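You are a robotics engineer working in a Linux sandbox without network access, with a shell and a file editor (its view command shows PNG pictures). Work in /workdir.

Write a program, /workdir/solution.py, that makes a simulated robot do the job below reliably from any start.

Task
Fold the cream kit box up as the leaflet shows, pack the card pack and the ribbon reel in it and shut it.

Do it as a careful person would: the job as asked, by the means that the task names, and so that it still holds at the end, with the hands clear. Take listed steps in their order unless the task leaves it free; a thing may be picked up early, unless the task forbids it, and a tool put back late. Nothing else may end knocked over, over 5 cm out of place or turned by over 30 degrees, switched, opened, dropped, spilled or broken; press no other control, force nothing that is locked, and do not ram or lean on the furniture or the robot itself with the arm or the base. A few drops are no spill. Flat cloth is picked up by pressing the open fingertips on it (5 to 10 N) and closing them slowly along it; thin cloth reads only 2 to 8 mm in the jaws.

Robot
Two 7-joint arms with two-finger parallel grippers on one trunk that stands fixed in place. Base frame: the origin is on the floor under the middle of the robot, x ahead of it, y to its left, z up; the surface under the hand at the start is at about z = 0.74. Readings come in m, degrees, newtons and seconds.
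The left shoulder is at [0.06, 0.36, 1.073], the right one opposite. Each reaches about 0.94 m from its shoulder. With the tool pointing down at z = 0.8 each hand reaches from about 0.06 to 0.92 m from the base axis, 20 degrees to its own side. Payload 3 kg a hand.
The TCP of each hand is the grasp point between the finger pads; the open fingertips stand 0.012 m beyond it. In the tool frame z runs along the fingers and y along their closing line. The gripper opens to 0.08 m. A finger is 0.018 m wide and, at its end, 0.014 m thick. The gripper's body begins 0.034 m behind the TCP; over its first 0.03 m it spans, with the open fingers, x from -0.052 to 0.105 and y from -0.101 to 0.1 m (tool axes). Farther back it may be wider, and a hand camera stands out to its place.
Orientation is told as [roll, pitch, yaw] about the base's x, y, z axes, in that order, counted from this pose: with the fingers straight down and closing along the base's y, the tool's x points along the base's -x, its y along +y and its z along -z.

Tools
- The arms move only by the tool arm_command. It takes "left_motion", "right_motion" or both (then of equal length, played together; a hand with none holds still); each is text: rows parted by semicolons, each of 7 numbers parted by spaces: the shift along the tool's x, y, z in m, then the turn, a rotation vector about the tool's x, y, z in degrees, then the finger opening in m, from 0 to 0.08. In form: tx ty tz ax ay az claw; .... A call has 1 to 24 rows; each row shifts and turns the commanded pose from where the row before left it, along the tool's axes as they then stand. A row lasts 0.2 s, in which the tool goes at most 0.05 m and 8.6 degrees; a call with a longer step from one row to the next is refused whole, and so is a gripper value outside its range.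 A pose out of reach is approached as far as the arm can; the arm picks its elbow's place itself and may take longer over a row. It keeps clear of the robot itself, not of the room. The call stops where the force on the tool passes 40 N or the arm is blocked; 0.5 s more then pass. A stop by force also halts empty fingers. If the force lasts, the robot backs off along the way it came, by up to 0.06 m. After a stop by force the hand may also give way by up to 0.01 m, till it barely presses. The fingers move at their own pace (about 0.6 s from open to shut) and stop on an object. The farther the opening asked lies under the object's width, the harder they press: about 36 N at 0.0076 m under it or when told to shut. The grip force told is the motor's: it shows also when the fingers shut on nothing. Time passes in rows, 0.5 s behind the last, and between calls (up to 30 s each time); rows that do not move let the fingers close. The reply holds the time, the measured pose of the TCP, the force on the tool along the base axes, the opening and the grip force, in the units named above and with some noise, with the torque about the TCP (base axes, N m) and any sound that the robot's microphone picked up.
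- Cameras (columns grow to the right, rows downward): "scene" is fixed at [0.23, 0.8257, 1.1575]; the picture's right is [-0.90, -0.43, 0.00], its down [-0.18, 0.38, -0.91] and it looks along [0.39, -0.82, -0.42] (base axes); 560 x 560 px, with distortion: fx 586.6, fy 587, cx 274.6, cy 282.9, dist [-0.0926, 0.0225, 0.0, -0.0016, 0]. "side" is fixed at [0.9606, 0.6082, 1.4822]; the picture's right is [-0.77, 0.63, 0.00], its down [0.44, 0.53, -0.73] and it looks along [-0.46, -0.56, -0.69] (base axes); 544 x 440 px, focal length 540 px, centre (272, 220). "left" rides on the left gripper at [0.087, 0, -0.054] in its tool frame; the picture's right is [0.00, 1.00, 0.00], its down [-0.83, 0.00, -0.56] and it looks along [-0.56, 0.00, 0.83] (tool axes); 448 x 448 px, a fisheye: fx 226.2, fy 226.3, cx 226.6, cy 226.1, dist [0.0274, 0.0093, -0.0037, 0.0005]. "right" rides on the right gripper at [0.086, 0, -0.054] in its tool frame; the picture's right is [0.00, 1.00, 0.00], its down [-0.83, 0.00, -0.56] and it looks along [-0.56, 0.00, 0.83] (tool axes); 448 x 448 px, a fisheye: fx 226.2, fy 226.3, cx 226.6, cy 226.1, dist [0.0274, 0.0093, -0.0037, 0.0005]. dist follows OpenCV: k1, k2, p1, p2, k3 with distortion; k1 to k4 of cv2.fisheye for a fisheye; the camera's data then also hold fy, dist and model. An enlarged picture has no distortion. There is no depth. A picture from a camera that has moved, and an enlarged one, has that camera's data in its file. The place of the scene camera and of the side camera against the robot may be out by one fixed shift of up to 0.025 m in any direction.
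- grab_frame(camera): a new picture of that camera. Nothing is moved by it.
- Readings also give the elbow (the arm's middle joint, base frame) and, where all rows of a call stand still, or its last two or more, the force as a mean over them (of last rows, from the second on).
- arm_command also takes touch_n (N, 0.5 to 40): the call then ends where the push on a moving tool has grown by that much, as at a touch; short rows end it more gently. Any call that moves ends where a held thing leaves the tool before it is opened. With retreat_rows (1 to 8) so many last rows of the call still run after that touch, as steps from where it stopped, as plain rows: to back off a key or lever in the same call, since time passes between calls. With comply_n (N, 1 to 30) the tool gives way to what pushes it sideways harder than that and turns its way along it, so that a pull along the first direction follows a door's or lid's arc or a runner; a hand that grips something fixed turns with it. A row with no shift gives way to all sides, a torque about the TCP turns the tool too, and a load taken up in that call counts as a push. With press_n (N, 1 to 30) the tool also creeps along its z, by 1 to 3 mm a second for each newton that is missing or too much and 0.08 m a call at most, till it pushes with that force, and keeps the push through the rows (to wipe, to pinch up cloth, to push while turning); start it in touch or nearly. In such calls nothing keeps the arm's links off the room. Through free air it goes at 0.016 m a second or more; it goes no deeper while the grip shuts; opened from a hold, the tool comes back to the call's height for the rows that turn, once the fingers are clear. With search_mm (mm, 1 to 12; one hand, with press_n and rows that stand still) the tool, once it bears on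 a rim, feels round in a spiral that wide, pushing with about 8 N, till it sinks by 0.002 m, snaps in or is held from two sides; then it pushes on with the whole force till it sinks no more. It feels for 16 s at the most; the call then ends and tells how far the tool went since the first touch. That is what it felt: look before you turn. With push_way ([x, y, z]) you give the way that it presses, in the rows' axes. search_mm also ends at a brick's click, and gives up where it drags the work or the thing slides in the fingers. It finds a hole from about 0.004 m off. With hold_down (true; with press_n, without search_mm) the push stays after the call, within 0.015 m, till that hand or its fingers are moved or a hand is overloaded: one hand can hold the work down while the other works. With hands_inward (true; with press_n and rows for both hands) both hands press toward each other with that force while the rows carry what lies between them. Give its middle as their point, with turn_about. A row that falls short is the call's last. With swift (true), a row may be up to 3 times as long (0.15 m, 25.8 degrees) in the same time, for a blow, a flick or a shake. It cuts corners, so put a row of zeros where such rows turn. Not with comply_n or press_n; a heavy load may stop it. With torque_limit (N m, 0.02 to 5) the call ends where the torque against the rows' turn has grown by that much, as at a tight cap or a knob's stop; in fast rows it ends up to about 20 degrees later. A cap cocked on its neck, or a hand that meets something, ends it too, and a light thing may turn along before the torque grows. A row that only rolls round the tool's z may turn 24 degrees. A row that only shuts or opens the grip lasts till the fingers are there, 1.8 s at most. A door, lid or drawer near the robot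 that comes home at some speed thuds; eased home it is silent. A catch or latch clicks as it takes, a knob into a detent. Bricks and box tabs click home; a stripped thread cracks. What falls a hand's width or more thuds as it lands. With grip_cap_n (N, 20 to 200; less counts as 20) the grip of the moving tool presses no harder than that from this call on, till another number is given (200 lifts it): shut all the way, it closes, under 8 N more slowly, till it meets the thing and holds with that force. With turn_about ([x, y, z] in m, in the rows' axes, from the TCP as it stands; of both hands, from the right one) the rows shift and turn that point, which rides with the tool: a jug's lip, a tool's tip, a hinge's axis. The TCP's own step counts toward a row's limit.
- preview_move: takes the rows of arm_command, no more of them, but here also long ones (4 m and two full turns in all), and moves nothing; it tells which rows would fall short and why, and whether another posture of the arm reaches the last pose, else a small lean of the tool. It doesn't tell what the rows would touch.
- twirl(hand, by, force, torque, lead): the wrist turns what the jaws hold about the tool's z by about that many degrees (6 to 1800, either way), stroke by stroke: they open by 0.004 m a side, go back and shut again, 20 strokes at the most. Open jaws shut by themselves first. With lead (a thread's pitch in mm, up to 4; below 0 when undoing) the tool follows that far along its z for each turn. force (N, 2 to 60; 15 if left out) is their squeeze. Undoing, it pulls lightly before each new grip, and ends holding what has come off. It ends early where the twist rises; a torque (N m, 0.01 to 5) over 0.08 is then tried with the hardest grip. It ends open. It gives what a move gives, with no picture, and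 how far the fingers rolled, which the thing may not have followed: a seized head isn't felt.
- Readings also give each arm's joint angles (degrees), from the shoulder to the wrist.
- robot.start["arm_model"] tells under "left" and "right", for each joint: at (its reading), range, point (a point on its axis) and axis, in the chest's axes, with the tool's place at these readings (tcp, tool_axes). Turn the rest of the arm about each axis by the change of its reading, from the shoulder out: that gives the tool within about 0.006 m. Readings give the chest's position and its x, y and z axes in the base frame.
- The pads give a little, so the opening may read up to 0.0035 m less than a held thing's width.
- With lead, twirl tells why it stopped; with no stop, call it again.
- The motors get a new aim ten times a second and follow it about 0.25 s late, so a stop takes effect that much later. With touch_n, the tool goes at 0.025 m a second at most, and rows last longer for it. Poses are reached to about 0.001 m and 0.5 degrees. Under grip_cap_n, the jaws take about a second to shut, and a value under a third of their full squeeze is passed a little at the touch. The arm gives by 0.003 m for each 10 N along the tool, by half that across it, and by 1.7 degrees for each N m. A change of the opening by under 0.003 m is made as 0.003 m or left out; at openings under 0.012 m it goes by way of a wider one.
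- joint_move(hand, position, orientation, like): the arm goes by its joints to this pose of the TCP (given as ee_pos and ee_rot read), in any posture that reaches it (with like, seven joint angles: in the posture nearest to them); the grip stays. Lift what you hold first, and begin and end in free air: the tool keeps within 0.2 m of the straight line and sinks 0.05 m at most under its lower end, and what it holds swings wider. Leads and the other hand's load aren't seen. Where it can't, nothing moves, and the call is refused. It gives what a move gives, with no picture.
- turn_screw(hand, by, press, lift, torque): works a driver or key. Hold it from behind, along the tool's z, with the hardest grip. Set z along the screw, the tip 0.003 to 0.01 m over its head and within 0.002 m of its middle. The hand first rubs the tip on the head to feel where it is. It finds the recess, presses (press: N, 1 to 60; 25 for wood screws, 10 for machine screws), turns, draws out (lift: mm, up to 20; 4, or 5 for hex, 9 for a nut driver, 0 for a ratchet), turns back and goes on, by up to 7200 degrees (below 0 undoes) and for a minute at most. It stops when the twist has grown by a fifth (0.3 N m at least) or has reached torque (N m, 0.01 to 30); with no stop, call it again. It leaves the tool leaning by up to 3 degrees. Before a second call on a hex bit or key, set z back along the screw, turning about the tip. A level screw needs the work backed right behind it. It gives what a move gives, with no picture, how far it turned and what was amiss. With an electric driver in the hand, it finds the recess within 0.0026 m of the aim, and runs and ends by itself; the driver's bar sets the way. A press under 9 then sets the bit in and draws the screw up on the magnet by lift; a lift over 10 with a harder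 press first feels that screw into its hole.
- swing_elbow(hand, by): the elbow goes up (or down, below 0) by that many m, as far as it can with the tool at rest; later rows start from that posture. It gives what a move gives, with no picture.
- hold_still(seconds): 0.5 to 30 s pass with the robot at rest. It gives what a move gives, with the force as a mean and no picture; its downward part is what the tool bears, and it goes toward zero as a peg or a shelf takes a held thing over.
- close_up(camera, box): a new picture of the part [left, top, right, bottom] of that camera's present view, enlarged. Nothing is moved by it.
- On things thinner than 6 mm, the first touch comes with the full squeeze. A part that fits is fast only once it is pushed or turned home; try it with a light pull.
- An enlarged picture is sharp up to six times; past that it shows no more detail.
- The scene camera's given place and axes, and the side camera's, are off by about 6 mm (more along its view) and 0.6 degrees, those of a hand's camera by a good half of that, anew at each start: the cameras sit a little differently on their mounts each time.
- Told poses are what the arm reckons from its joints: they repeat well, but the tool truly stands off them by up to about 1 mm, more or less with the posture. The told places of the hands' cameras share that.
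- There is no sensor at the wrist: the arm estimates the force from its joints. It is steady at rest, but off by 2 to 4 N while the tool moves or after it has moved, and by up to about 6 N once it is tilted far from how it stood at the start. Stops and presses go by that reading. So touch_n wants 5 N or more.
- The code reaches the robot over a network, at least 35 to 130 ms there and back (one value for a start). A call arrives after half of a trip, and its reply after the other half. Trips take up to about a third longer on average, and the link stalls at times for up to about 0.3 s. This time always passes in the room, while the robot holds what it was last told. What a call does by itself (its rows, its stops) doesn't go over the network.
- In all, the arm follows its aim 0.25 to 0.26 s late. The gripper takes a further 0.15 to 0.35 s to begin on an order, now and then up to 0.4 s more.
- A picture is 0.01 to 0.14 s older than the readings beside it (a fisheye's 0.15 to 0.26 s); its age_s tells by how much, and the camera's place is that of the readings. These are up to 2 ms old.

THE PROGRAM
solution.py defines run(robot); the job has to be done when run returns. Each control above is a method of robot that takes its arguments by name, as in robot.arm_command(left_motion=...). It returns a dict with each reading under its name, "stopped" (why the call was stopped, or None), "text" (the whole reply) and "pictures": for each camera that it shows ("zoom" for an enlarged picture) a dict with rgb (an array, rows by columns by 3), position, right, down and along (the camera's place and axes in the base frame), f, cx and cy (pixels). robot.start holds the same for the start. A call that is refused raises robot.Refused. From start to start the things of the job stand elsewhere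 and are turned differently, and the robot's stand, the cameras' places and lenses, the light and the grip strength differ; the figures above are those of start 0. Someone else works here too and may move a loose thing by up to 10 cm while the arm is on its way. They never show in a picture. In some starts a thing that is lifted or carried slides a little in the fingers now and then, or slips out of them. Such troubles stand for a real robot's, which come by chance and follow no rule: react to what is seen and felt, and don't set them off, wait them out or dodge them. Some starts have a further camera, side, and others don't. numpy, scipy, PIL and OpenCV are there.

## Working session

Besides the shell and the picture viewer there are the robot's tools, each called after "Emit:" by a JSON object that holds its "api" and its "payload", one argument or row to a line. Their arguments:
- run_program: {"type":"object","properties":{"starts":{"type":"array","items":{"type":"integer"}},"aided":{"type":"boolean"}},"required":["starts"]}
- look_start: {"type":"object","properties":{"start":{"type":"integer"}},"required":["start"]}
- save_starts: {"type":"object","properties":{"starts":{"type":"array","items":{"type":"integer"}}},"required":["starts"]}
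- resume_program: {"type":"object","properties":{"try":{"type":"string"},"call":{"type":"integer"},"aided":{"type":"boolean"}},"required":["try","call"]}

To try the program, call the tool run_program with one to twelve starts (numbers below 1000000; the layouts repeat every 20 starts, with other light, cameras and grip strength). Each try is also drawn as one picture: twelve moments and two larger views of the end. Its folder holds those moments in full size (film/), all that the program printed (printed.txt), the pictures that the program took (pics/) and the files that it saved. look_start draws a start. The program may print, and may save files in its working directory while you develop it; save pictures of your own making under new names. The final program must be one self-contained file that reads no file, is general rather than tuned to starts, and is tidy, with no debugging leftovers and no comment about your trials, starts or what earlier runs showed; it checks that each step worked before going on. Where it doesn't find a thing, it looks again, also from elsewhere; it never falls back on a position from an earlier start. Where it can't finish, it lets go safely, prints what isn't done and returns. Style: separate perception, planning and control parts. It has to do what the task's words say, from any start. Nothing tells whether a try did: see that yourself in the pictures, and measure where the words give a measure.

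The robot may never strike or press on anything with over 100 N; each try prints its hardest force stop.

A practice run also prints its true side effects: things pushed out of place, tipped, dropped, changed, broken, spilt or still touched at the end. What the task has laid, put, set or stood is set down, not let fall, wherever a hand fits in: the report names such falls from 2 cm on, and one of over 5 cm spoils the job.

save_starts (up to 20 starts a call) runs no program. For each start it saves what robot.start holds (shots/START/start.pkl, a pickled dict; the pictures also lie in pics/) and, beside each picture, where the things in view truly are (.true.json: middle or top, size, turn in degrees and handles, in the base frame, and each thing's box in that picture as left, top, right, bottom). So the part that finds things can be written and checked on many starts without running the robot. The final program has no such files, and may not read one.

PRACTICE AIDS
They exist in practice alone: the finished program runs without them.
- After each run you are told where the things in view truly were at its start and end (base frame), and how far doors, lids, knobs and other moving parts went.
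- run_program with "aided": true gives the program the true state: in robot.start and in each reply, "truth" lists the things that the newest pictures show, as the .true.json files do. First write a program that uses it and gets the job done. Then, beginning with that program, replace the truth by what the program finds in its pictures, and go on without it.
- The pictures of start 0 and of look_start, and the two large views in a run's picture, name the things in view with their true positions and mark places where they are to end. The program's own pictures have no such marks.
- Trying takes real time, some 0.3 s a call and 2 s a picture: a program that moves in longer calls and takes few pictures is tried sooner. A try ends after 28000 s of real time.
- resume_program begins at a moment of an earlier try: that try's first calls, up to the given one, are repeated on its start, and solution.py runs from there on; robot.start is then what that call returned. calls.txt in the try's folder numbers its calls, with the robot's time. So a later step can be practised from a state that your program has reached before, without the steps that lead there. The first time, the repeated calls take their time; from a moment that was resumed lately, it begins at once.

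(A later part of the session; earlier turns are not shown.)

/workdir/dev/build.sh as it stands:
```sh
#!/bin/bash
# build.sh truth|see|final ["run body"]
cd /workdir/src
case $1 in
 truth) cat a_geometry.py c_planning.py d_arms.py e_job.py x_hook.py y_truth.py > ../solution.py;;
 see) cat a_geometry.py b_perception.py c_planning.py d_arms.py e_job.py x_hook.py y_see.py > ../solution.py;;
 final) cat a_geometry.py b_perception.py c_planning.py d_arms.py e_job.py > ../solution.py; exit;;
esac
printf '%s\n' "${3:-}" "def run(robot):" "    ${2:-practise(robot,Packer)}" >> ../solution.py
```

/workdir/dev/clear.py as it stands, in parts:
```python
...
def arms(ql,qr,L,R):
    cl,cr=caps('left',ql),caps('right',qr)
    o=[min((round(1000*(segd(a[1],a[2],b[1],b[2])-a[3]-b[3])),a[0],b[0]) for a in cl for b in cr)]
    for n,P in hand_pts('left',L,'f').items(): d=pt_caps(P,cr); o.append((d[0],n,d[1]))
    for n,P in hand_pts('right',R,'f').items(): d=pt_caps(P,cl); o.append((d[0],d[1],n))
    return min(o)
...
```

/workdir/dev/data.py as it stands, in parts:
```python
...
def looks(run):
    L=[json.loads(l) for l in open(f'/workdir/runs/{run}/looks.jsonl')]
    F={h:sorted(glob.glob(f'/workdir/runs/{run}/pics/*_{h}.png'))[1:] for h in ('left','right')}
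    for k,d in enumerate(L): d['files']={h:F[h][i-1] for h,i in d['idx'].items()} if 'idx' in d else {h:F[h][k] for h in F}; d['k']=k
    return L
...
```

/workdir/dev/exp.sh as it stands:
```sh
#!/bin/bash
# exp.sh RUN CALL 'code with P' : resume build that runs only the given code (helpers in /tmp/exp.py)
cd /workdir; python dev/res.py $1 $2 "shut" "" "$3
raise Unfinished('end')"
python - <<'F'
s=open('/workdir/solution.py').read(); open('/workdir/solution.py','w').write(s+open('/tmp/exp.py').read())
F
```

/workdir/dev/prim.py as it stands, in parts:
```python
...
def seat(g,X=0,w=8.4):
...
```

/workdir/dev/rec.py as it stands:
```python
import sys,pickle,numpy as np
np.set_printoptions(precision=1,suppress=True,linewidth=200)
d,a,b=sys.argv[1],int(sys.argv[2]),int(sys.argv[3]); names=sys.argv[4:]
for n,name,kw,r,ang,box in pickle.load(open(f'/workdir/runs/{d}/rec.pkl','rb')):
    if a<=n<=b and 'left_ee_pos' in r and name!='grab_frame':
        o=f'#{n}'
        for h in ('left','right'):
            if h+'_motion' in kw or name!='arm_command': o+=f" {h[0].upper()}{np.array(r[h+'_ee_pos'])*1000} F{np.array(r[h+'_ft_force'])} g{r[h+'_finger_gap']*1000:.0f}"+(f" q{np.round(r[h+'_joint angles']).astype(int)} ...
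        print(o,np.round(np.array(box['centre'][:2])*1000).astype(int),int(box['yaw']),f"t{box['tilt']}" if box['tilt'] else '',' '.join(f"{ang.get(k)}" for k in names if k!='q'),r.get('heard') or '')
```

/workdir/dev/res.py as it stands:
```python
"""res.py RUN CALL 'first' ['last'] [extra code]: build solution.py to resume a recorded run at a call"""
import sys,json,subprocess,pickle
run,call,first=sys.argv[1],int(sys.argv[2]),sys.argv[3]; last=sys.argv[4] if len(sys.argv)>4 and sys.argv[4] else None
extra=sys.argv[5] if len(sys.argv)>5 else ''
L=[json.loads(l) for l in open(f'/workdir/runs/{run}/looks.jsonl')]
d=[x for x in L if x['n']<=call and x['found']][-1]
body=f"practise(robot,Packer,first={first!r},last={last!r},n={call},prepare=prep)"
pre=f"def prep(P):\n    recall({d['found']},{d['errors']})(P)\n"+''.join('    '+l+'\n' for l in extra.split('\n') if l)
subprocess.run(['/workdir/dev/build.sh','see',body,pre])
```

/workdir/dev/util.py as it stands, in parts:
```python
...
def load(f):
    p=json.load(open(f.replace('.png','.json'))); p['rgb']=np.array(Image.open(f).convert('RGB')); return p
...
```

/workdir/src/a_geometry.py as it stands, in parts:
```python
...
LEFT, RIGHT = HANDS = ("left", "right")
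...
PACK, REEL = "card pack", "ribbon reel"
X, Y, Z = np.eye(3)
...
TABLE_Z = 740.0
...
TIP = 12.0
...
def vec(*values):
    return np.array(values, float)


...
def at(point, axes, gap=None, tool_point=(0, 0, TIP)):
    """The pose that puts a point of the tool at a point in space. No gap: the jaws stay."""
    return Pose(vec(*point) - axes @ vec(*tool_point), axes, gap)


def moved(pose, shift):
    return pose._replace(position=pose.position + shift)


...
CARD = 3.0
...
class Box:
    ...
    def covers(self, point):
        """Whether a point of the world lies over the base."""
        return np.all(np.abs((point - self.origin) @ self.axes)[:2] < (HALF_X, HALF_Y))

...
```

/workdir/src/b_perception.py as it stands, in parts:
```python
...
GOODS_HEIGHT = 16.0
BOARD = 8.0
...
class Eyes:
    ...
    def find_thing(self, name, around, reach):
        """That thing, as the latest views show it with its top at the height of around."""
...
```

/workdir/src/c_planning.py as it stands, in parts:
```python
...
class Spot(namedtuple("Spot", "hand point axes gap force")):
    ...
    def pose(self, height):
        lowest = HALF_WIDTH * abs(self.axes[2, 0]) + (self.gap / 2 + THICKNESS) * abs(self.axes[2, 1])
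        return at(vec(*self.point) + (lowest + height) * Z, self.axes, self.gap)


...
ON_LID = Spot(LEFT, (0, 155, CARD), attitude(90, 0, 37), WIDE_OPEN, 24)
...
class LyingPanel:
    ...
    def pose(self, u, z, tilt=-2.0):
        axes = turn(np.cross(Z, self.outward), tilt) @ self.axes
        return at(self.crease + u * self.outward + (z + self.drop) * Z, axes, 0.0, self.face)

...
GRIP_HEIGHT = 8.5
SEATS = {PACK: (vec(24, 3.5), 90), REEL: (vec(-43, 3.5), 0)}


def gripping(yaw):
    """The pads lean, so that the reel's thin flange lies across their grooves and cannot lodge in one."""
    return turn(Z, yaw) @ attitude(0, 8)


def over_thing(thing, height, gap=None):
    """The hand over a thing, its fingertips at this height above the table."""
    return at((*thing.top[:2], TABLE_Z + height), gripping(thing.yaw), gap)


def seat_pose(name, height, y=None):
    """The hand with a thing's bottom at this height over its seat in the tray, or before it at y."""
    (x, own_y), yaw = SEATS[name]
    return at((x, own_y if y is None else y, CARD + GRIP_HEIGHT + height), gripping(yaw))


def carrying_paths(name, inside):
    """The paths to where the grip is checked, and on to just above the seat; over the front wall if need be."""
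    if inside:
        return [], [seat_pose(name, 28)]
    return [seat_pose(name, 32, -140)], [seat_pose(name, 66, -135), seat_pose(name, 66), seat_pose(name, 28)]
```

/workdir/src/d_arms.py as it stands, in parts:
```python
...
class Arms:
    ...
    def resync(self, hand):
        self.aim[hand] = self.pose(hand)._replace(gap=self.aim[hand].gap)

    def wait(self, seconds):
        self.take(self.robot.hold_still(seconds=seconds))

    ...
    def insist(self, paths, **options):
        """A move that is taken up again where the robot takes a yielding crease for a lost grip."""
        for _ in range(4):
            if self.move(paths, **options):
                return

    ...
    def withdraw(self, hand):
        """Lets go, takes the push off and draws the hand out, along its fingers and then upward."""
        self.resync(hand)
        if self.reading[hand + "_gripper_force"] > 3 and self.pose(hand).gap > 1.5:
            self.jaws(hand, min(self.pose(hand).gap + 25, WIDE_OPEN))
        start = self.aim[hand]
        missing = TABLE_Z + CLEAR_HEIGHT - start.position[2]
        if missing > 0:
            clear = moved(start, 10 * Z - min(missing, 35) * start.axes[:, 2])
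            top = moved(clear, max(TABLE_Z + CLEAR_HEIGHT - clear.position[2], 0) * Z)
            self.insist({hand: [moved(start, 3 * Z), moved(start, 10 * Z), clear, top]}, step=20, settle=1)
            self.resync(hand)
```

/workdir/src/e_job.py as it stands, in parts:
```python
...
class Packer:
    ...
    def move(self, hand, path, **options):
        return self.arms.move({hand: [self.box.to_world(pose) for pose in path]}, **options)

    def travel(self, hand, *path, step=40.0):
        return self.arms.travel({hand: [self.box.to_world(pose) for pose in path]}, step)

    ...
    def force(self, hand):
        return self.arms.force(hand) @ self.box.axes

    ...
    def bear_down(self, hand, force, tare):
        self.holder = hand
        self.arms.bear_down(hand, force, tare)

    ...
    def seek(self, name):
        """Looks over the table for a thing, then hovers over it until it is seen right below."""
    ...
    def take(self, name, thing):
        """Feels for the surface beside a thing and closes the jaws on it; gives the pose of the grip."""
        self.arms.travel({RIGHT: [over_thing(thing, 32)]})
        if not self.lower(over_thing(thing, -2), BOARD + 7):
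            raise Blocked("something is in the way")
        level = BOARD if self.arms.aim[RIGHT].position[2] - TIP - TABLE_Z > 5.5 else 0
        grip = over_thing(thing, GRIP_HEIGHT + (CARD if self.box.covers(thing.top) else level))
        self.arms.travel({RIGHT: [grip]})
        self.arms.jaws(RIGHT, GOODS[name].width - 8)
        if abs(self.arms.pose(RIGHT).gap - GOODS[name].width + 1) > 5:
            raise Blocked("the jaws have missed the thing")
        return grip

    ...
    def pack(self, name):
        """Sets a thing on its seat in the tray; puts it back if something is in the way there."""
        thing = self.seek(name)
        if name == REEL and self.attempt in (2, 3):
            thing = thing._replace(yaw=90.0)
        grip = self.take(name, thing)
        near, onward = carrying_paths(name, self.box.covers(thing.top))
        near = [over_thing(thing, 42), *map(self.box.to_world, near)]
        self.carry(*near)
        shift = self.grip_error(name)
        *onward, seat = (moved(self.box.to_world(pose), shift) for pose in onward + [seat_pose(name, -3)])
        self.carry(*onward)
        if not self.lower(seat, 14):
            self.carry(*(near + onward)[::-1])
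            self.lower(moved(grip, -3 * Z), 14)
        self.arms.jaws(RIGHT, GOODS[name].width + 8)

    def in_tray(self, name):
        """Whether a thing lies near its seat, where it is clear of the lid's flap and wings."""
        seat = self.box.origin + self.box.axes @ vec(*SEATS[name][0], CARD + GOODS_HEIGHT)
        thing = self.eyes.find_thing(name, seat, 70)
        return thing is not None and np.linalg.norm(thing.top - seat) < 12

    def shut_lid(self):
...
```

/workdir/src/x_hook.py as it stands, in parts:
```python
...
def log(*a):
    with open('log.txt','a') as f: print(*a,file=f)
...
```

Emit:
{"api": "resume_program", "payload": {
  "try": "068_start3",
  "call": 436,
  "aided": true
}}

```text
start 3: the program ran to its end; ended at 974 s after 52 calls; force stops 1, the hardest at 40 N; side effects: none; picture: runs/081_start3/film.png
truly, at the start (base frame, m): cream kit box middle [0.403, 0.16, 0.741], turned -19.0 degrees; card pack middle [0.512, -0.161, 0.756], turned 100.0 degrees; cream kit box inside top [0.404, 0.161, 0.743], turned -19.0 degrees; ribbon reel middle [0.383, -0.176, 0.756], turned 97.0 degrees; goods board middle [0.443, -0.169, 0.744], turned 97.0 degrees; cream kit box right back ear middle [0.541, 0.21, 0.741], turned to 0.0 degrees (shut 90.0, open 0.0); cream kit box right lid wing middle [0.56, 0.3, 0.741], turned to 0.0 degrees (shut 90.0, open 0.0); leaflet middle [0.76, 0.166, 0.873], turned -82.0 degrees; cream kit box back wall middle [0.434, 0.248, 0.741], turned to -0.0 degrees (shut 90.0, open 0.0); cream kit box right side middle [0.51, 0.122, 0.741], turned to -0.0 degrees (shut 90.0, open 0.0); cream kit box lid middle [0.463, 0.331, 0.741], turned to -0.0 degrees (shut 90.0, open 0.0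); cream kit box right front ear middle [0.48, 0.035, 0.741], turned to -0.0 degrees (shut 90.0, open 0.0); cream kit box lid flap middle [0.491, 0.41, 0.741], turned to 0.0 degrees (shut 90.0, open 0.0); cream kit box inner wall middle [0.353, 0.016, 0.741], turned to -0.0 degrees (shut 90.0, open 0.0); cream kit box left back ear middle [0.327, 0.284, 0.741], turned to 0.0 degrees (shut 90.0, open 0.0); cream kit box left lid wing middle [0.368, 0.367, 0.741], turned to 0.0 degrees (shut 90.0, open 0.0)
truly, at the end (base frame, m): cream kit box middle [0.468, 0.116, 0.741], turned 5.0 degrees; card pack middle [0.49, 0.121, 0.751], turned -175.0 degrees; cream kit box inside top [0.467, 0.117, 0.743], turned 5.0 degrees; ribbon reel middle [0.419, -0.142, 0.756], turned 105.0 degrees; cream kit box lid flap middle [0.45, 0.329, 0.873], turned to -0.1 degrees (shut 90.0, open 0.0); goods board middle [0.443, -0.169, 0.744], turned 97.0 degrees; cream kit box left front ear middle [0.415, 0.048, 0.769], turned to 89.6 degrees (shut 90.0, open 0.0); cream kit box front wall middle [0.473, 0.049, 0.768], turned to 89.6 degrees (shut 90.0, open 0.0); cream kit box wall top middle [0.473, 0.052, 0.795], turned to 79.0 degrees (shut 90.0, open 0.0); cream kit box inner wall middle [0.472, 0.056, 0.77], turned to 100.1 degrees (shut 90.0, open 0.0); cream kit box lid middle [0.455, 0.267, 0.818], turned to 0.0 degrees (shut 90.0, open 0.0); cream kit box right lid wing middle [0.538, 0.263, 0.834], turned to 88.8 degrees (shut 90.0, open 0.0); cream kit box left lid wing middle [0.374, 0.25, 0.834], turned to 88.3 degrees (shut 90.0, open 0.0); cream kit box right front ear middle [0.53, 0.057, 0.769], turned to 89.6 degrees (shut 90.0, open 0.0); cream kit box left side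 middle [0.381, 0.108, 0.768], turned to 88.6 degrees (shut 90.0, open 0.0); cream kit box back wall middle [0.46, 0.202, 0.759], turned to 41.7 degrees (shut 90.0, open 0.0)
truly, parts that move: cream kit box right back ear turns from 90 (shut) to 0 (open) degrees: 0 at the start, -12.6 to 144.4 on the way, 85.5 at the end; cream kit box right lid wing turns from 90 (shut) to 0 (open) degrees: 0 at the start, 0 to 149.2 on the way, 88.8 at the end; cream kit box back wall turns from 90 (shut) to 0 (open) degrees: -0 at the start, -3.4 to 90 on the way, 41.7 at the end; cream kit box right side turns from 90 (shut) to 0 (open) degrees: -0 at the start, -0 to 142.2 on the way, 88.7 at the end; cream kit box lid turns from 90 (shut) to 0 (open) degrees: -0 at the start, -1.4 to 7.4 on the way, 0 at the end; cream kit box right front ear turns from 90 (shut) to 0 (open) degrees: -0 at the start, -12.4 to 144.4 on the way, 89.6 at the end; cream kit box lid flap turns from 90 (shut) to 0 (open) degrees: 0 at the start, -17.7 to 102.5 on the way, -0.1 at the end; cream kit box inner wall turns from 90 (shut) to 0 (open) degrees: -0 at the start, -0 to 124.8 on the way, 100.1 at the end
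```

```bash
cd /workdir; cat runs/081_start3/log.txt | cut -c1-200
```

```text
  #440 card r380 [ 514.2 -160.2  764. ] yaw9 m0.01 err[2.2 0.8 0. ] -1 tilt0
  #443 card r130 [ 514.4 -160.9  764. ] yaw9 m0.01 err[2.4 0.1 0. ] -1 tilt0
  #449 card r60 [495.6 -21.8 791.9] yaw82 m0.12 err[-1.4  1.2 -1.1] -3 tilt0
  #459 PARK (467.6,115.4,4.8) FW=90 WT=90 IW=92 BW=42 ns=88 nfe=90 nbe=86 nw=88 fs=89 ffe=90 fbe=86 fw=89 s0.92 err[ 0.5 -0.1  0. ]  
  #459 card r70 [484.5 109.4 759. ] yaw85 m0.03 err[-0.5 -0.6  0. ] -0 tilt0
  #461 card r380 [484.2 106.8 764. ] yaw85 m0.01 err[-0.8 -3.2  5. ] -0 tilt0
  #463 card r130 [486.  106.9 764. ] yaw85 m0.06 err[ 1.  -3.1  5. ] 0 tilt0
  #469 card r60 [486.2 110.8 789.7] yaw82 m0.15 err[ 0.2  0.8 -0.3] -3 tilt0
  #478 PARK (468.1,115.7,4.9)  s0.90 err[0.4 0.1 0.1]  
  #478 card r70 [490.3 120.8 759. ] yaw95 m0.03 err[ 0.3 -0.2  0. ] -0 tilt0
  #480 ribb r380 [ 385.5 -176.6  764. ] yaw0 m0.03 err[ 2.5 -0.6  0. ] -7 tilt0
  #482 ribb r130 [ 384.9 -176.3  764. ] yaw0 m0.01 err[ 1.9 -0.3  0. ] -7 tilt0
   #487 ! stopped in row 6 (right hand): the held thing left the tool; the commanded pose is now the measured one
FAIL #487 Blocked('the thing has slipped out') ['prep:1785', 'pack:1594', 'carry:1564'] 
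   (467.6,115.6,4.8) FW=90 WT=79 IW=100 BW=42 ns=89 nfe=90 nbe=86 nw=88 fs=89 ffe=90 fbe=86 fw=89 
   [4.3, -17.7, -2.1, 155.6, -1.0, 42.2, -62.3] [42.5, 18.7, -5.4, 142.0, 13.5, 27.0, 22.1] [-1.3, -2.0, 0.9] [0.7, -0.5, 0.5]
```

```bash
cd /workdir; python dev/res.py 081_start3 487 'ribbon' '' 'P.park(); P.inspect({}); old=dict(SEATS); SEATS[REEL]=(vec(-43,-9),0); P.pack(REEL); P.park(); SEATS.update(old); P.inspect({}); P.attempt=2; P.pack(REEL); P.park(); P.inspect({})'
```

```text
(no output)
```

Emit:
{"api": "resume_program", "payload": {
  "try": "081_start3",
  "call": 487,
  "aided": true
}}

```text
start 3: the program ran to its end; ended at 1029 s after 36 calls; force stops 0; side effects: kitbox cards is still touched; picture: runs/082_start3/film.png
truly, at the start (base frame, m): cream kit box middle [0.403, 0.16, 0.741], turned -19.0 degrees; card pack middle [0.512, -0.161, 0.756], turned 100.0 degrees; cream kit box inside top [0.404, 0.161, 0.743], turned -19.0 degrees; ribbon reel middle [0.383, -0.176, 0.756], turned 97.0 degrees; goods board middle [0.443, -0.169, 0.744], turned 97.0 degrees; cream kit box right back ear middle [0.541, 0.21, 0.741], turned to 0.0 degrees (shut 90.0, open 0.0); cream kit box right lid wing middle [0.56, 0.3, 0.741], turned to 0.0 degrees (shut 90.0, open 0.0); leaflet middle [0.76, 0.166, 0.873], turned -82.0 degrees; cream kit box back wall middle [0.434, 0.248, 0.741], turned to -0.0 degrees (shut 90.0, open 0.0); cream kit box right side middle [0.51, 0.122, 0.741], turned to -0.0 degrees (shut 90.0, open 0.0); cream kit box lid middle [0.463, 0.331, 0.741], turned to -0.0 degrees (shut 90.0, open 0.0); cream kit box right front ear middle [0.48, 0.035, 0.741], turned to -0.0 degrees (shut 90.0, open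 0.0); cream kit box lid flap middle [0.491, 0.41, 0.741], turned to 0.0 degrees (shut 90.0, open 0.0); cream kit box inner wall middle [0.353, 0.016, 0.741], turned to -0.0 degrees (shut 90.0, open 0.0); cream kit box left back ear middle [0.327, 0.284, 0.741], turned to 0.0 degrees (shut 90.0, open 0.0); cream kit box left lid wing middle [0.368, 0.367, 0.741], turned to 0.0 degrees (shut 90.0, open 0.0)
truly, at the end (base frame, m): cream kit box middle [0.458, 0.106, 0.741], turned 6.0 degrees; card pack middle [0.481, 0.112, 0.751], turned -174.0 degrees; cream kit box inside top [0.458, 0.108, 0.743], turned 6.0 degrees; ribbon reel middle [0.423, 0.095, 0.751], turned 105.0 degrees; cream kit box left side middle [0.371, 0.098, 0.768], turned to 88.6 degrees (shut 90.0, open 0.0); cream kit box inner wall middle [0.464, 0.047, 0.77], turned to 100.2 degrees (shut 90.0, open 0.0); cream kit box front wall middle [0.465, 0.04, 0.768], turned to 89.6 degrees (shut 90.0, open 0.0); cream kit box wall top middle [0.464, 0.043, 0.795], turned to 78.9 degrees (shut 90.0, open 0.0); cream kit box left back ear middle [0.394, 0.165, 0.769], turned to 86.0 degrees (shut 90.0, open 0.0); cream kit box back wall middle [0.449, 0.193, 0.759], turned to 40.0 degrees (shut 90.0, open 0.0); cream kit box lid flap middle [0.436, 0.324, 0.868], turned to -0.1 degrees (shut 90.0, open 0.0); cream kit box right back ear middle [0.509, 0.177, 0.769], turned to 85.3 degrees (shut 90.0, open 0.0); cream kit box right side middle [0.545, 0.115, 0.768], turned to 88.7 degrees (shut 90.0, open 0.0); cream kit box lid middle [0.443, 0.26, 0.815], turned to -0.3 degrees (shut 90.0, open 0.0); cream kit box left lid wing middle [0.361, 0.242, 0.832], turned to 88.2 degrees (shut 90.0, open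 0.0); cream kit box right lid wing middle [0.526, 0.258, 0.832], turned to 88.7 degrees (shut 90.0, open 0.0)
truly, parts that move: cream kit box right back ear turns from 90 (shut) to 0 (open) degrees: 0 at the start, 0 to 85.5 on the way, 85.3 at the end; cream kit box right lid wing turns from 90 (shut) to 0 (open) degrees: 0 at the start, 0 to 88.8 on the way, 88.7 at the end; cream kit box back wall turns from 90 (shut) to 0 (open) degrees: -0 at the start, -0 to 42.1 on the way, 40 at the end; cream kit box right side turns from 90 (shut) to 0 (open) degrees: -0 at the start, -0 to 88.7 on the way, 88.7 at the end; cream kit box lid turns from 90 (shut) to 0 (open) degrees: -0 at the start, -0.3 to -0 on the way, -0.3 at the end; cream kit box right front ear turns from 90 (shut) to 0 (open) degrees: -0 at the start, -0 to 89.6 on the way, 89.6 at the end; cream kit box lid flap turns from 90 (shut) to 0 (open) degrees: 0 at the start, -0.1 to 0 on the way, -0.1 at the end; cream kit box inner wall turns from 90 (shut) to 0 (open) degrees: -0 at the start, -0 to 100.2 on the way, 100.2 at the end
```

```bash
cd /workdir; cat runs/082_start3/log.txt | cut -c1-200
```

```text
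  #495 PARK (468.3,115.5,4.9) FW=90 WT=90 IW=92 BW=42 ns=88 nfe=90 nbe=86 nw=88 fs=89 ffe=90 fbe=86 fw=89 s0.89 err[-0.   8.2  0.1]  
  #497 ribb r380 [436.2 -28.7 764. ] yaw0 m0.03 err[ 1.2 -2.7  8. ] -12 tilt0
  #499 ribb r130 [432.6 -25.3 764. ] yaw0 m0.09 err[-2.4  0.7  8. ] -12 tilt0
  #506 ribb r60 [433.2 -28.1 790.8] yaw0 m0.17 err[-5.8 -0.1  7.8] -14 tilt1
  #514 PARK (467.8,109.9,6.2)  s0.79 err[ 0.8 -0.   0.2]  
  #516 ribb r380 [432.   94.8 764. ] yaw0 m0.06 err[ 0.  -4.2  5. ] -15 tilt0
  #518 ribb r130 [430.8  98.8 764. ] yaw0 m0.06 err[-1.2 -0.2  5. ] -15 tilt0
FAIL #522 Blocked('something is in the way') ['prep:1784', 'pack:1591', 'take:1570'] 
   (458.1,106.4,5.8) FW=90 WT=79 IW=100 BW=40 ns=89 nfe=90 nbe=86 nw=88 fs=89 ffe=90 fbe=85 fw=89 
   [4.3, -17.6, -2.1, 155.6, -1.0, 42.2, -62.3] [40.2, 38.4, 11.8, 110.7, -19.8, 39.2, -23.9] [-1.1, -2.0, 0.6] [0.2, -0.4, 0.9]
```

```bash
cd /workdir; python dev/rec.py 082_start3 487 523 'front wall' 'back wall' | cut -c1-150 | head -30; python - <<'F'
import json
for l in open('/workdir/runs/082_start3/looks.jsonl'):
    d=json.loads(l)
    if d['tag']=='PARK': print(d['n'],d['box'],d['found'][:3],d['prior'][:3])
F
```

```text
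#490 R[438.4 -27.1 794.7] F[ 1.  -1.3 -0.8] g76 [468 116] 5  89.6 None 
#491 R[443.7 -26.8 855.8] F[0.4 1.  0.1] g76 [468 116] 5  89.6 None 
#492 L[448.6 344.6 962.3] F[-1.5 -2.   1.2] g80 R[463.7  -6.6 912.5] F[ 1.1 -1.2 -0.8] g76 [468 116] 5  89.6 None 
#493 L[448.6 344.7 962.3] F[-1.5 -1.9  1.1] g80 R[477.    5.2 912.1] F[0.2 0.4 0.6] g80 [468 116] 5  89.6 None 
#496 R[ 490.4 -130.   964.8] F[ 1.4  0.1 -1.7] g80 [468 116] 5  89.6 41.7 
#498 R[437.5 -29.2 822.1] F[ 1.3 -0.4 -1. ] g70 [468 116] 5  89.6 None 
#500 R[434.2 -24.9 783.9] F[ 1.7 -1.2  0. ] g70 [468 116] 5  89.6 None 
#501 R[434.4 -24.7 765.3] F[ 1.3 -1.3  1.4] g70 [468 116] 5  89.6 None 
#502 R[433.6 -24.3 764.5] F[ 0.9 -1.7  3.3] g70 [468 116] 5  89.6 None 
#503 R[434.3 -25.7 768.2] F[ 0.8 -1.   0.1] g70 [468 116] 5  89.6 None 
#504 R[434.3 -25.7 768.1] F[ 0.8 -1.   0. ] g50 [468 116] 5  89.6 None 
#505 R[439.1 -27.6 795.2] F[ 0.2 -0.5 -1. ] g50 [468 116] 5  89.6 None 
#507 R[432.5 103.5 791.7] F[ 1.  -0.4  0.7] g50 [468 116] 5  89.6 41.6 
#508 R[432.4 103.  770.6] F[ 1.1 -0.6  0.7] g50 [467 115] 5  89.6 41.3 
#509 R[432.4 103.  770.6] F[ 1.  -0.9  0.4] g60 [467 110] 6  89.6 41.0 
#510 R[437.3 103.7 855.1] F[ 0.8 -1.3 -0.6] g60 [467 110] 6  89.6 41.0 
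#511 L[448.6 344.6 962.3] F[-2.1 -0.4  0.4] g80 R[461.7  44.3 911.2] F[1.2 0.4 0.7] g60 [467 110] 6  89.6 None 
#512 L[448.6 344.7 962.3] F[-2.2 -0.5  0.5] g80 R[477.7   6.6 912.6] F[ 0.   0.9 -0.7] g80 [467 110] 6  89.6 None 
#515 R[ 490.8 -130.1  965.4] F[ 2.3 -0.2 -1.4] g80 [467 110] 6  89.6 41.0 
#517 R[433.1  94.1 820.8] F[ 1.1 -1.8 -0.7] g70 [467 110] 6  89.6 41.0 
#519 R[432.  101.3 783.9] F[ 1.3 -0.6  1.9] g70 [465 109] 7  89.6 40.7 
#520 R[431.2 100.6 779.9] F[ 1.  -0.2 -0.7] g70 [461 108] 6  89.6 40.3 
#521 R[432.2 101.2 772.5] F[ 0.7 -0.8  0.3] g70 [459 107] 6  89.6 40.0 
#522 R[431.8 101.1 772.4] F[ 0.2 -0.4  0.9] g70 [458 106] 6  89.6 40.0 
495 [468.31585795673953, 107.29688567164575, 4.817941798273369] [468.29641618192153, 115.52026127690318, 4.934293317043069] [468.0595804716558, 115.65474383851762, 4.880358577358652]
514 [467.0121221561469, 109.89641241225196, 6.011819914029996] [467.79120484684626, 109.88294823833306, 6.233847735079122] [468.29641618192153, 115.52026127690318, 4.934293317043069]
```

```bash
cd /workdir; python - <<'F'
p='src/c_planning.py'; s=open(p).read()
s=s.replace('''SEATS = {PACK: (vec(24, 3.5), 90), REEL: (vec(-43, 3.5), 0)}
''','''Seat = namedtuple("Seat", "x y yaw play")
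SEATS = {PACK: Seat(24, 3.5, 90, vec(13, 12)), REEL: Seat(-43, 3.5, 0, vec(12, 28))}
''')
s=s.replace('''    (x, own_y), yaw = SEATS[name]
    return at((x, own_y if y is None else y, CARD + GRIP_HEIGHT + height), gripping(yaw))
''','''    seat = SEATS[name]
    return at((seat.x, seat.y if y is None else y, CARD + GRIP_HEIGHT + height), gripping(seat.yaw))
''')
s=s.replace('''def seat_pose(name''','''def reaches_over(box, thing):
    """Whether the gripper's body would lie over the tray when it takes a thing."""
    return any(box.covers(thing.top + reach * gripping(thing.yaw)[:, 1]) for reach in range(-110, 111, 20))


def seat_pose(name''')
open(p,'w').write(s)
p='src/e_job.py'; s=open(p).read()
s=s.replace('''        level = BOARD if self.arms.aim[RIGHT].position[2] - TIP - TABLE_Z > 5.5 else 0
        grip = over_thing(thing, GRIP_HEIGHT + (CARD if self.box.covers(thing.top) else level))
''','''        felt = self.arms.aim[RIGHT].position[2] - TIP - TABLE_Z
        on_rim = felt > 5.5 and reaches_over(self.box, thing)
        grip = over_thing(thing, felt if on_rim else GRIP_HEIGHT + BOARD * (felt > 5.5))
''')
s=s.replace('''        thing = self.seek(name)
        if name == REEL and self.attempt in (2, 3):
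            thing = thing._replace(yaw=90.0)
        grip = self.take(name, thing)
        near, onward = carrying_paths(name, self.box.covers(thing.top))
''','''        thing = self.seek(name)
        inside = self.box.covers(thing.top)
        if name == REEL and not inside and (reaches_over(self.box, thing) or self.attempt == 3):
            thing = thing._replace(yaw=90.0)
        grip = self.take(name, thing)
        near, onward = carrying_paths(name, inside)
''')
s=s.replace('''        seat = self.box.origin + self.box.axes @ vec(*SEATS[name][0], CARD + GOODS_HEIGHT)
        thing = self.eyes.find_thing(name, seat, 70)
        return thing is not None and np.linalg.norm(thing.top - seat) < 12
''','''        seat = SEATS[name]
        top = self.box.origin + self.box.axes @ vec(seat.x, seat.y, CARD + GOODS_HEIGHT)
        thing = self.eyes.find_thing(name, top, 70)
        return thing is not None and np.all(np.abs((thing.top - top) @ self.box.axes)[:2] < seat.play)
''')
open(p,'w').write(s)
p='src/d_arms.py'; s=open(p).read()
open(p,'w').write(s)
F
grep -h -B3 -A1 "passed its limit" runs/06[4-8]*/log.txt | grep -v "^--" | cut -c1-130 | head -40
```

```text
== #238 t=488 roll the front wall in and lock its tabs
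   #255 ! stopped in row 5 (right hand): the held thing left the tool; the commanded pose is now the measured one
   #267 ! heard: click, click
   #272 ! stopped in row 1 (left hand): the force on the tool passed its limit at 40 N (the readings are from after the stop); the
  #283 PARK (427.6,124.0,-2.6) FW=89 WT=93 IW=92 nfe=90 fs=89 ffe=90 s0.93 err[0.8 0.2 0. ] WT:93/79 IW:92/100 
  #62 look (540.0,87.9,-1.3) IW=32 s0.92 err[ 0.9  0.5 -0.3] IW:32/6 
  #107 PARK (539.8,87.5,-0.5) ns=17 fs=17 s0.94 err[ 0.4  0.1 -0.3] IW:30/6 
== #107 t=184 stand the sides up
   #131 ! stopped in row 2 (left hand): the force on the tool passed its limit at 40 N (the readings are from after the stop); the
  #138 PARK (540.3,87.9,-0.2) ns=85 nfe=-9 nbe=-9 fs=85 s0.90 err[ 0.4  0.2 -0.1]  
  #406 look (455.8,96.9,1.2) F=18 s0.78 err[1.4 1.3 0.2]  
  #417 PARK (453.5,94.2,1.2) F=57 s0.90 err[0.5 0.6 0.1]  
== #417 t=842 raise the back wall
   #442 ! stopped in row 2 (right hand): the force on the tool passed its limit at 40 N (the readings are from after the stop); th
  #449 PARK (454.3,90.8,0.9) BW=43 F=53 s0.89 err[ 0.4 -0.3  0.1]  
  #128 PARK (468.8,119.6,3.2) ns=18 fs=18 s0.97 err[ 0.2 -0.7  0.2]  
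== #128 t=208 stand the sides up
  #145 look (472.4,121.6,3.5) ns=86 s0.64 err[2.6 0.8 0.3]  
   #152 ! stopped in row 2 (left hand): the force on the tool passed its limit at 40 N (the readings are from after the stop); the
  #163 PARK (469.6,119.8,3.5) nfe=-3 fs=84 s0.90 err[ 0.8 -0.9  0.3] nfe:-3/-10 nbe:-1/-10 
== #492 t=991 pack the ribbon reel
  #494 ribb r380 None None
  #496 ribb r380 [ 865.4 -314.8  764. ] yaw0 m0.06 err[ 272.4 -117.8 -196. ] -14 tilt20
   #497 ! stopped in row 9 (right hand): the force on the tool passed its limit at 40 N (the readings are from after the stop); th
BLOCKED #497 stopped in row 9 (right hand): the force on the tool passed  ['<lambda>:1595', 'pack:1546', 'seek:1524']
== #505 t=1012 pack the ribbon reel
  #507 ribb r380 None None
  #509 ribb r380 [ 863.1 -314.   764. ] yaw0 m0.14 err[ 270.1 -118.  -195. ] -14 tilt20
   #510 ! topped in row 10 (right hand): the force on the tool passed its limit at 41 N (the readings are from after the stop); th
BLOCKED #510 stopped in row 10 (right hand): the force on the tool passed ['<lambda>:1595', 'pack:1546', 'seek:1524']
```

```bash
cd /workdir; python - <<'F'
import pickle,numpy as np,glob
np.set_printoptions(precision=1,suppress=True)
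for d in sorted(glob.glob('/workdir/runs/068_*')):
    R=[c for c in pickle.load(open(d+'/rec.pkl','rb')) if 'left_ee_pos' in c[3]]
    for i,(n,name,kw,r,ang,box) in enumerate(R):
        if r.get('stopped') and 'limit at 4' in r['stopped'] and 'touch_n' not in kw and n<480:
            h='left' if 'left hand' in r['stopped'] else 'right'
            print(d[-8:],n,h,r['stopped'][:20])
            j=max(k for k in range(i) if R[k][2].get('hold_down'))
            for c in (R[j-1],R[j],R[i-1],R[i],R[i+1]): print('   ',c[0],c[3]['t'],np.array(c[3][h+'_ee_pos'])*1000,c[3][h+'_ft_force'],c[2].get('press_n'),c[3][h+'_finger_gap'])
            print('   ',kw[h+'_motion'][:130])
F
```

```text
_start11 131 left stopped in row 2 (le
    112 197.4 [540.9 250.3 758. ] [0.3, -0.8, 16.4] None 0.0797
    113 199.2 [540.9 250.3 757.8] [-0.7, -2.8, 24.7] 25.4 0.0797
    130 253.3 [541.2 251.1 757.7] [-0.5, -0.5, 26.6] None 0.0797
    131 254.2 [540.8 251.8 758.2] [-0.3, 0.7, 2.6] None 0.0797
    132 256.4 [541.3 272.6 854.4] [-0.6, 0.1, 1.2] None 0.0797
    0.001822 -0.000004 -0.002383 -0.000000 -0.000000 0.000000 0.080000;0.004252 -0.000010 -0.005561 0.000000 0.000000 0.000000 0.08000
_start17 442 right stopped in row 2 (ri
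    424 853.2 [453.2  91.1 770.5] [0.7, 1.3, 16.7] None 0.0
    425 855.0 [453.3  90.9 770.3] [0.5, 2.2, 25.1] 25.9 0.0
    441 903.5 [453.6  90.2 770.1] [0.8, -0.9, 25.6] None 0.0
    442 904.4 [453.   90.9 770.1] [0.9, -1.8, 1.6] None 0.0067
    443 906.6 [453.7  74.8 854.1] [1.0, -1.2, -1.0] None 0.0
    -0.001376 0.000009 -0.002666 -0.000000 -0.000000 0.000000 0.000000;-0.003211 0.000022 -0.006220 0.000000 0.000000 0.000000 0.00000
8_start3 152 left stopped in row 2 (le
    133 221.7 [459.5 281.4 758.2] [0.4, -3.4, 18.2] None 0.0799
    134 223.4 [459.5 281.4 758.2] [-0.9, -3.8, 24.6] 24.4 0.0799
    151 277.3 [459.6 281.9 758. ] [0.9, -2.0, 24.3] None 0.0799
    152 278.2 [459.  282.6 758.3] [-2.5, -1.1, 2.5] None 0.0799
    153 280.4 [457.7 303.4 854.6] [-1.4, -0.8, -1.3] None 0.0799
    0.001818 -0.000000 -0.002386 -0.000000 -0.000000 -0.000000 0.080000;0.004242 0.000000 -0.005568 0.000000 0.000000 0.000000 0.08000
```

```bash
cd /workdir; cat > /tmp/exp.py <<'F'
def rel(P,hand,variant):
    A=P.arms; A.resync(hand); s=A.aim[hand]; n0=REC.n; z0=s.position[2]
    try:
        if variant=='press': A.move({hand:[s]*4},press_n=4.0,push_way=[float(v) for v in -Z@s.axes]); f=A.force(hand); s=A.aim[hand]
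        if variant=='fast': A.move({hand:[moved(s,14*Z)]},settle=2); f=A.force(hand)
        else: A.move({hand:[moved(s,3*Z),moved(s,10*Z),moved(s,14*Z)]},settle=2); f=A.force(hand) if variant!='press' else f
        return f'{f[2]:.0f}/{A.pose(hand).position[2]-z0:.0f}'
    except Blocked as e:
        A.move({hand:[moved(A.aim[hand],14*Z)]},settle=2); return 'STOP'
def again(P,spot):
    P.travel(spot.hand,spot.pose(12)); P.move(spot.hand,[spot.pose(2)],settle=2); P.bear_down(spot.hand,spot.force,P.arms.force(spot.hand)); P.arms.wait(30)
def test(P,variants,count):
    for v in variants:
        out=[]
        for k in range(count): out.append(rel(P,LEFT,v)); again(P,ON_LID)
        log(v,' '.join(out))
F
dev/exp.sh 068_start11 130 'test(P,["slow","press","fast"],25)'
```

```text
(no output)
```

Emit:
{"api": "resume_program", "payload": {
  "try": "068_start11",
  "call": 130,
  "aided": true
}}

```text
start 11: the program ran to its end; ended at 3105 s after 478 calls; force stops 0; side effects: kitbox back is still touched; picture: runs/083_start11/film.png
truly, at the start (base frame, m): cream kit box middle [0.686, 0.09, 0.741], turned 15.0 degrees; card pack middle [0.662, -0.247, 0.756], turned -92.0 degrees; cream kit box inside top [0.686, 0.091, 0.743], turned 15.0 degrees; ribbon reel middle [0.792, -0.257, 0.756], turned -95.0 degrees; cream kit box lid middle [0.64, 0.265, 0.741], turned to -0.0 degrees (shut 90.0, open 0.0); cream kit box left lid wing middle [0.541, 0.243, 0.741], turned to 0.0 degrees (shut 90.0, open 0.0); cream kit box back wall middle [0.663, 0.18, 0.741], turned to -0.0 degrees (shut 90.0, open 0.0); cream kit box lid flap middle [0.62, 0.346, 0.741], turned to 0.0 degrees (shut 90.0, open 0.0); cream kit box left back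 ear middle [0.553, 0.151, 0.741], turned to 0.0 degrees (shut 90.0, open 0.0); cream kit box right lid wing middle [0.738, 0.294, 0.741], turned to 0.0 degrees (shut 90.0, open 0.0); cream kit box right back ear middle [0.772, 0.208, 0.741], turned to 0.0 degrees (shut 90.0, open 0.0); cream kit box left side middle [0.576, 0.061, 0.741], turned to -0.0 degrees (shut 90.0, open 0.0); cream kit box right side middle [0.796, 0.118, 0.741], turned to -0.0 degrees (shut 90.0, open 0.0); goods board middle [0.732, -0.252, 0.744], turned -95.0 degrees; cream kit box front wall middle [0.709, 0.0, 0.741], turned to -0.0 degrees (shut 90.0, open 0.0); cream kit box left front ear middle [0.6, -0.028, 0.741], turned to -0.0 degrees (shut 90.0, open 0.0)
truly, at the end (base frame, m): cream kit box middle [0.461, 0.131, 0.742], turned 10.0 degrees; card pack middle [0.662, -0.247, 0.756], turned -92.0 degrees; cream kit box inside top [0.461, 0.133, 0.743], turned 10.0 degrees; ribbon reel middle [0.792, -0.257, 0.756], turned -95.0 degrees; cream kit box right back ear middle [0.533, 0.238, 0.768], turned to -0.1 degrees (shut 90.0, open 0.0); cream kit box right lid wing middle [0.529, 0.331, 0.742], turned to 0.6 degrees (shut 90.0, open 0.0); cream kit box back wall middle [0.445, 0.223, 0.741], turned to -0.1 degrees (shut 90.0, open 0.0); cream kit box right front ear middle [0.566, 0.056, 0.768], turned to -0.1 degrees (shut 90.0, open 0.0); cream kit box right side middle [0.55, 0.147, 0.768], turned to 82.8 degrees (shut 90.0, open 0.0); cream kit box lid middle [0.429, 0.31, 0.742], turned to 0.3 degrees (shut 90.0, open 0.0); cream kit box inner wall middle [0.488, -0.016, 0.756], turned to 5.5 degrees (shut 90.0, open 0.0); cream kit box wall top middle [0.483, 0.01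, 0.743], turned to 21.6 degrees (shut 90.0, open 0.0); cream kit box front wall middle [0.478, 0.039, 0.742], turned to -0.0 degrees (shut 90.0, open 0.0); cream kit box lid flap middle [0.415, 0.392, 0.742], turned to 0.1 degrees (shut 90.0, open 0.0); cream kit box left back ear middle [0.353, 0.206, 0.767], turned to -8.8 degrees (shut 90.0, open 0.0); cream kit box left side middle [0.374, 0.116, 0.768], turned to 84.6 degrees (shut 90.0, open 0.0)
truly, parts that move: cream kit box lid turns from 90 (shut) to 0 (open) degrees: -0 at the start, -0.3 to 0.4 on the way, 0.3 at the end; cream kit box left lid wing turns from 90 (shut) to 0 (open) degrees: 0 at the start, 0 to 0.6 on the way, 0 at the end; cream kit box back wall turns from 90 (shut) to 0 (open) degrees: -0 at the start, -0.1 to 0.3 on the way, -0.1 at the end; cream kit box lid flap turns from 90 (shut) to 0 (open) degrees: 0 at the start, 0 to 0.2 on the way, 0.1 at the end; cream kit box left back ear turns from 90 (shut) to 0 (open) degrees: 0 at the start, -23.5 to 0.1 on the way, -8.8 at the end; cream kit box right lid wing turns from 90 (shut) to 0 (open) degrees: 0 at the start, 0 to 0.6 on the way, 0.6 at the end; cream kit box right back ear turns from 90 (shut) to 0 (open) degrees: 0 at the start, -14.6 to 0.2 on the way, -0.1 at the end; cream kit box left side turns from 90 (shut) to 0 (open) degrees: -0 at the start, -0 to 146.3 on the way, 84.6 at the end
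```

```bash
cd /workdir; cat runs/083_start11/log.txt | cut -c1-250
```

```text
slow 2/5 1/5 1/5 0/5 0/5 1/6 1/5 2/5 1/5 1/4 1/5 2/5 1/4 2/5 1/5 0/5 1/5 1/4 2/5 1/4 1/4 2/4 2/5 2/4 2/5
press 5/13 6/14 3/14 5/14 6/12 5/14 4/13 6/14 4/13 5/13 5/13 4/13 4/13 4/14 6/14 5/14 6/14 6/14 5/14 6/14 5/14 5/14 5/14 6/14 5/14
fast 2/5 2/5 2/5 2/6 1/6 2/6 1/5 2/5 1/5 1/5 1/5 1/4 1/5 0/5 1/5 1/5 2/4 2/6 2/5 1/5 1/5 1/4 0/5 1/6 1/4
FAIL #607 Unfinished('end') ['prep:1794'] 
   (461.2,131.3,10.0) WT=22 IW=6 ns=85 nbe=-9 fs=83 
   [-4.9, 31.3, 10.4, 130.2, 64.4, 35.6, 35.4] [47.8, 36.2, -13.3, 99.7, 10.9, 45.6, 29.6] [1.0, -0.4, 24.1] [0.6, -2.7, 1.1]
```

```bash
cd /workdir; python - <<'F'
p='src/d_arms.py'; s=open(p).read()
s=s.replace('''            self.insist({hand: [moved(start, 3 * Z), moved(start, 10 * Z), clear, top]}, step=20, settle=1)
''','''            self.insist({hand: [moved(start, 10 * Z)]}, step=5)
            self.insist({hand: [clear, top]}, step=20, settle=1)
''')
open(p,'w').write(s)
F
dev/build.sh see
```

```text
(no output)
```

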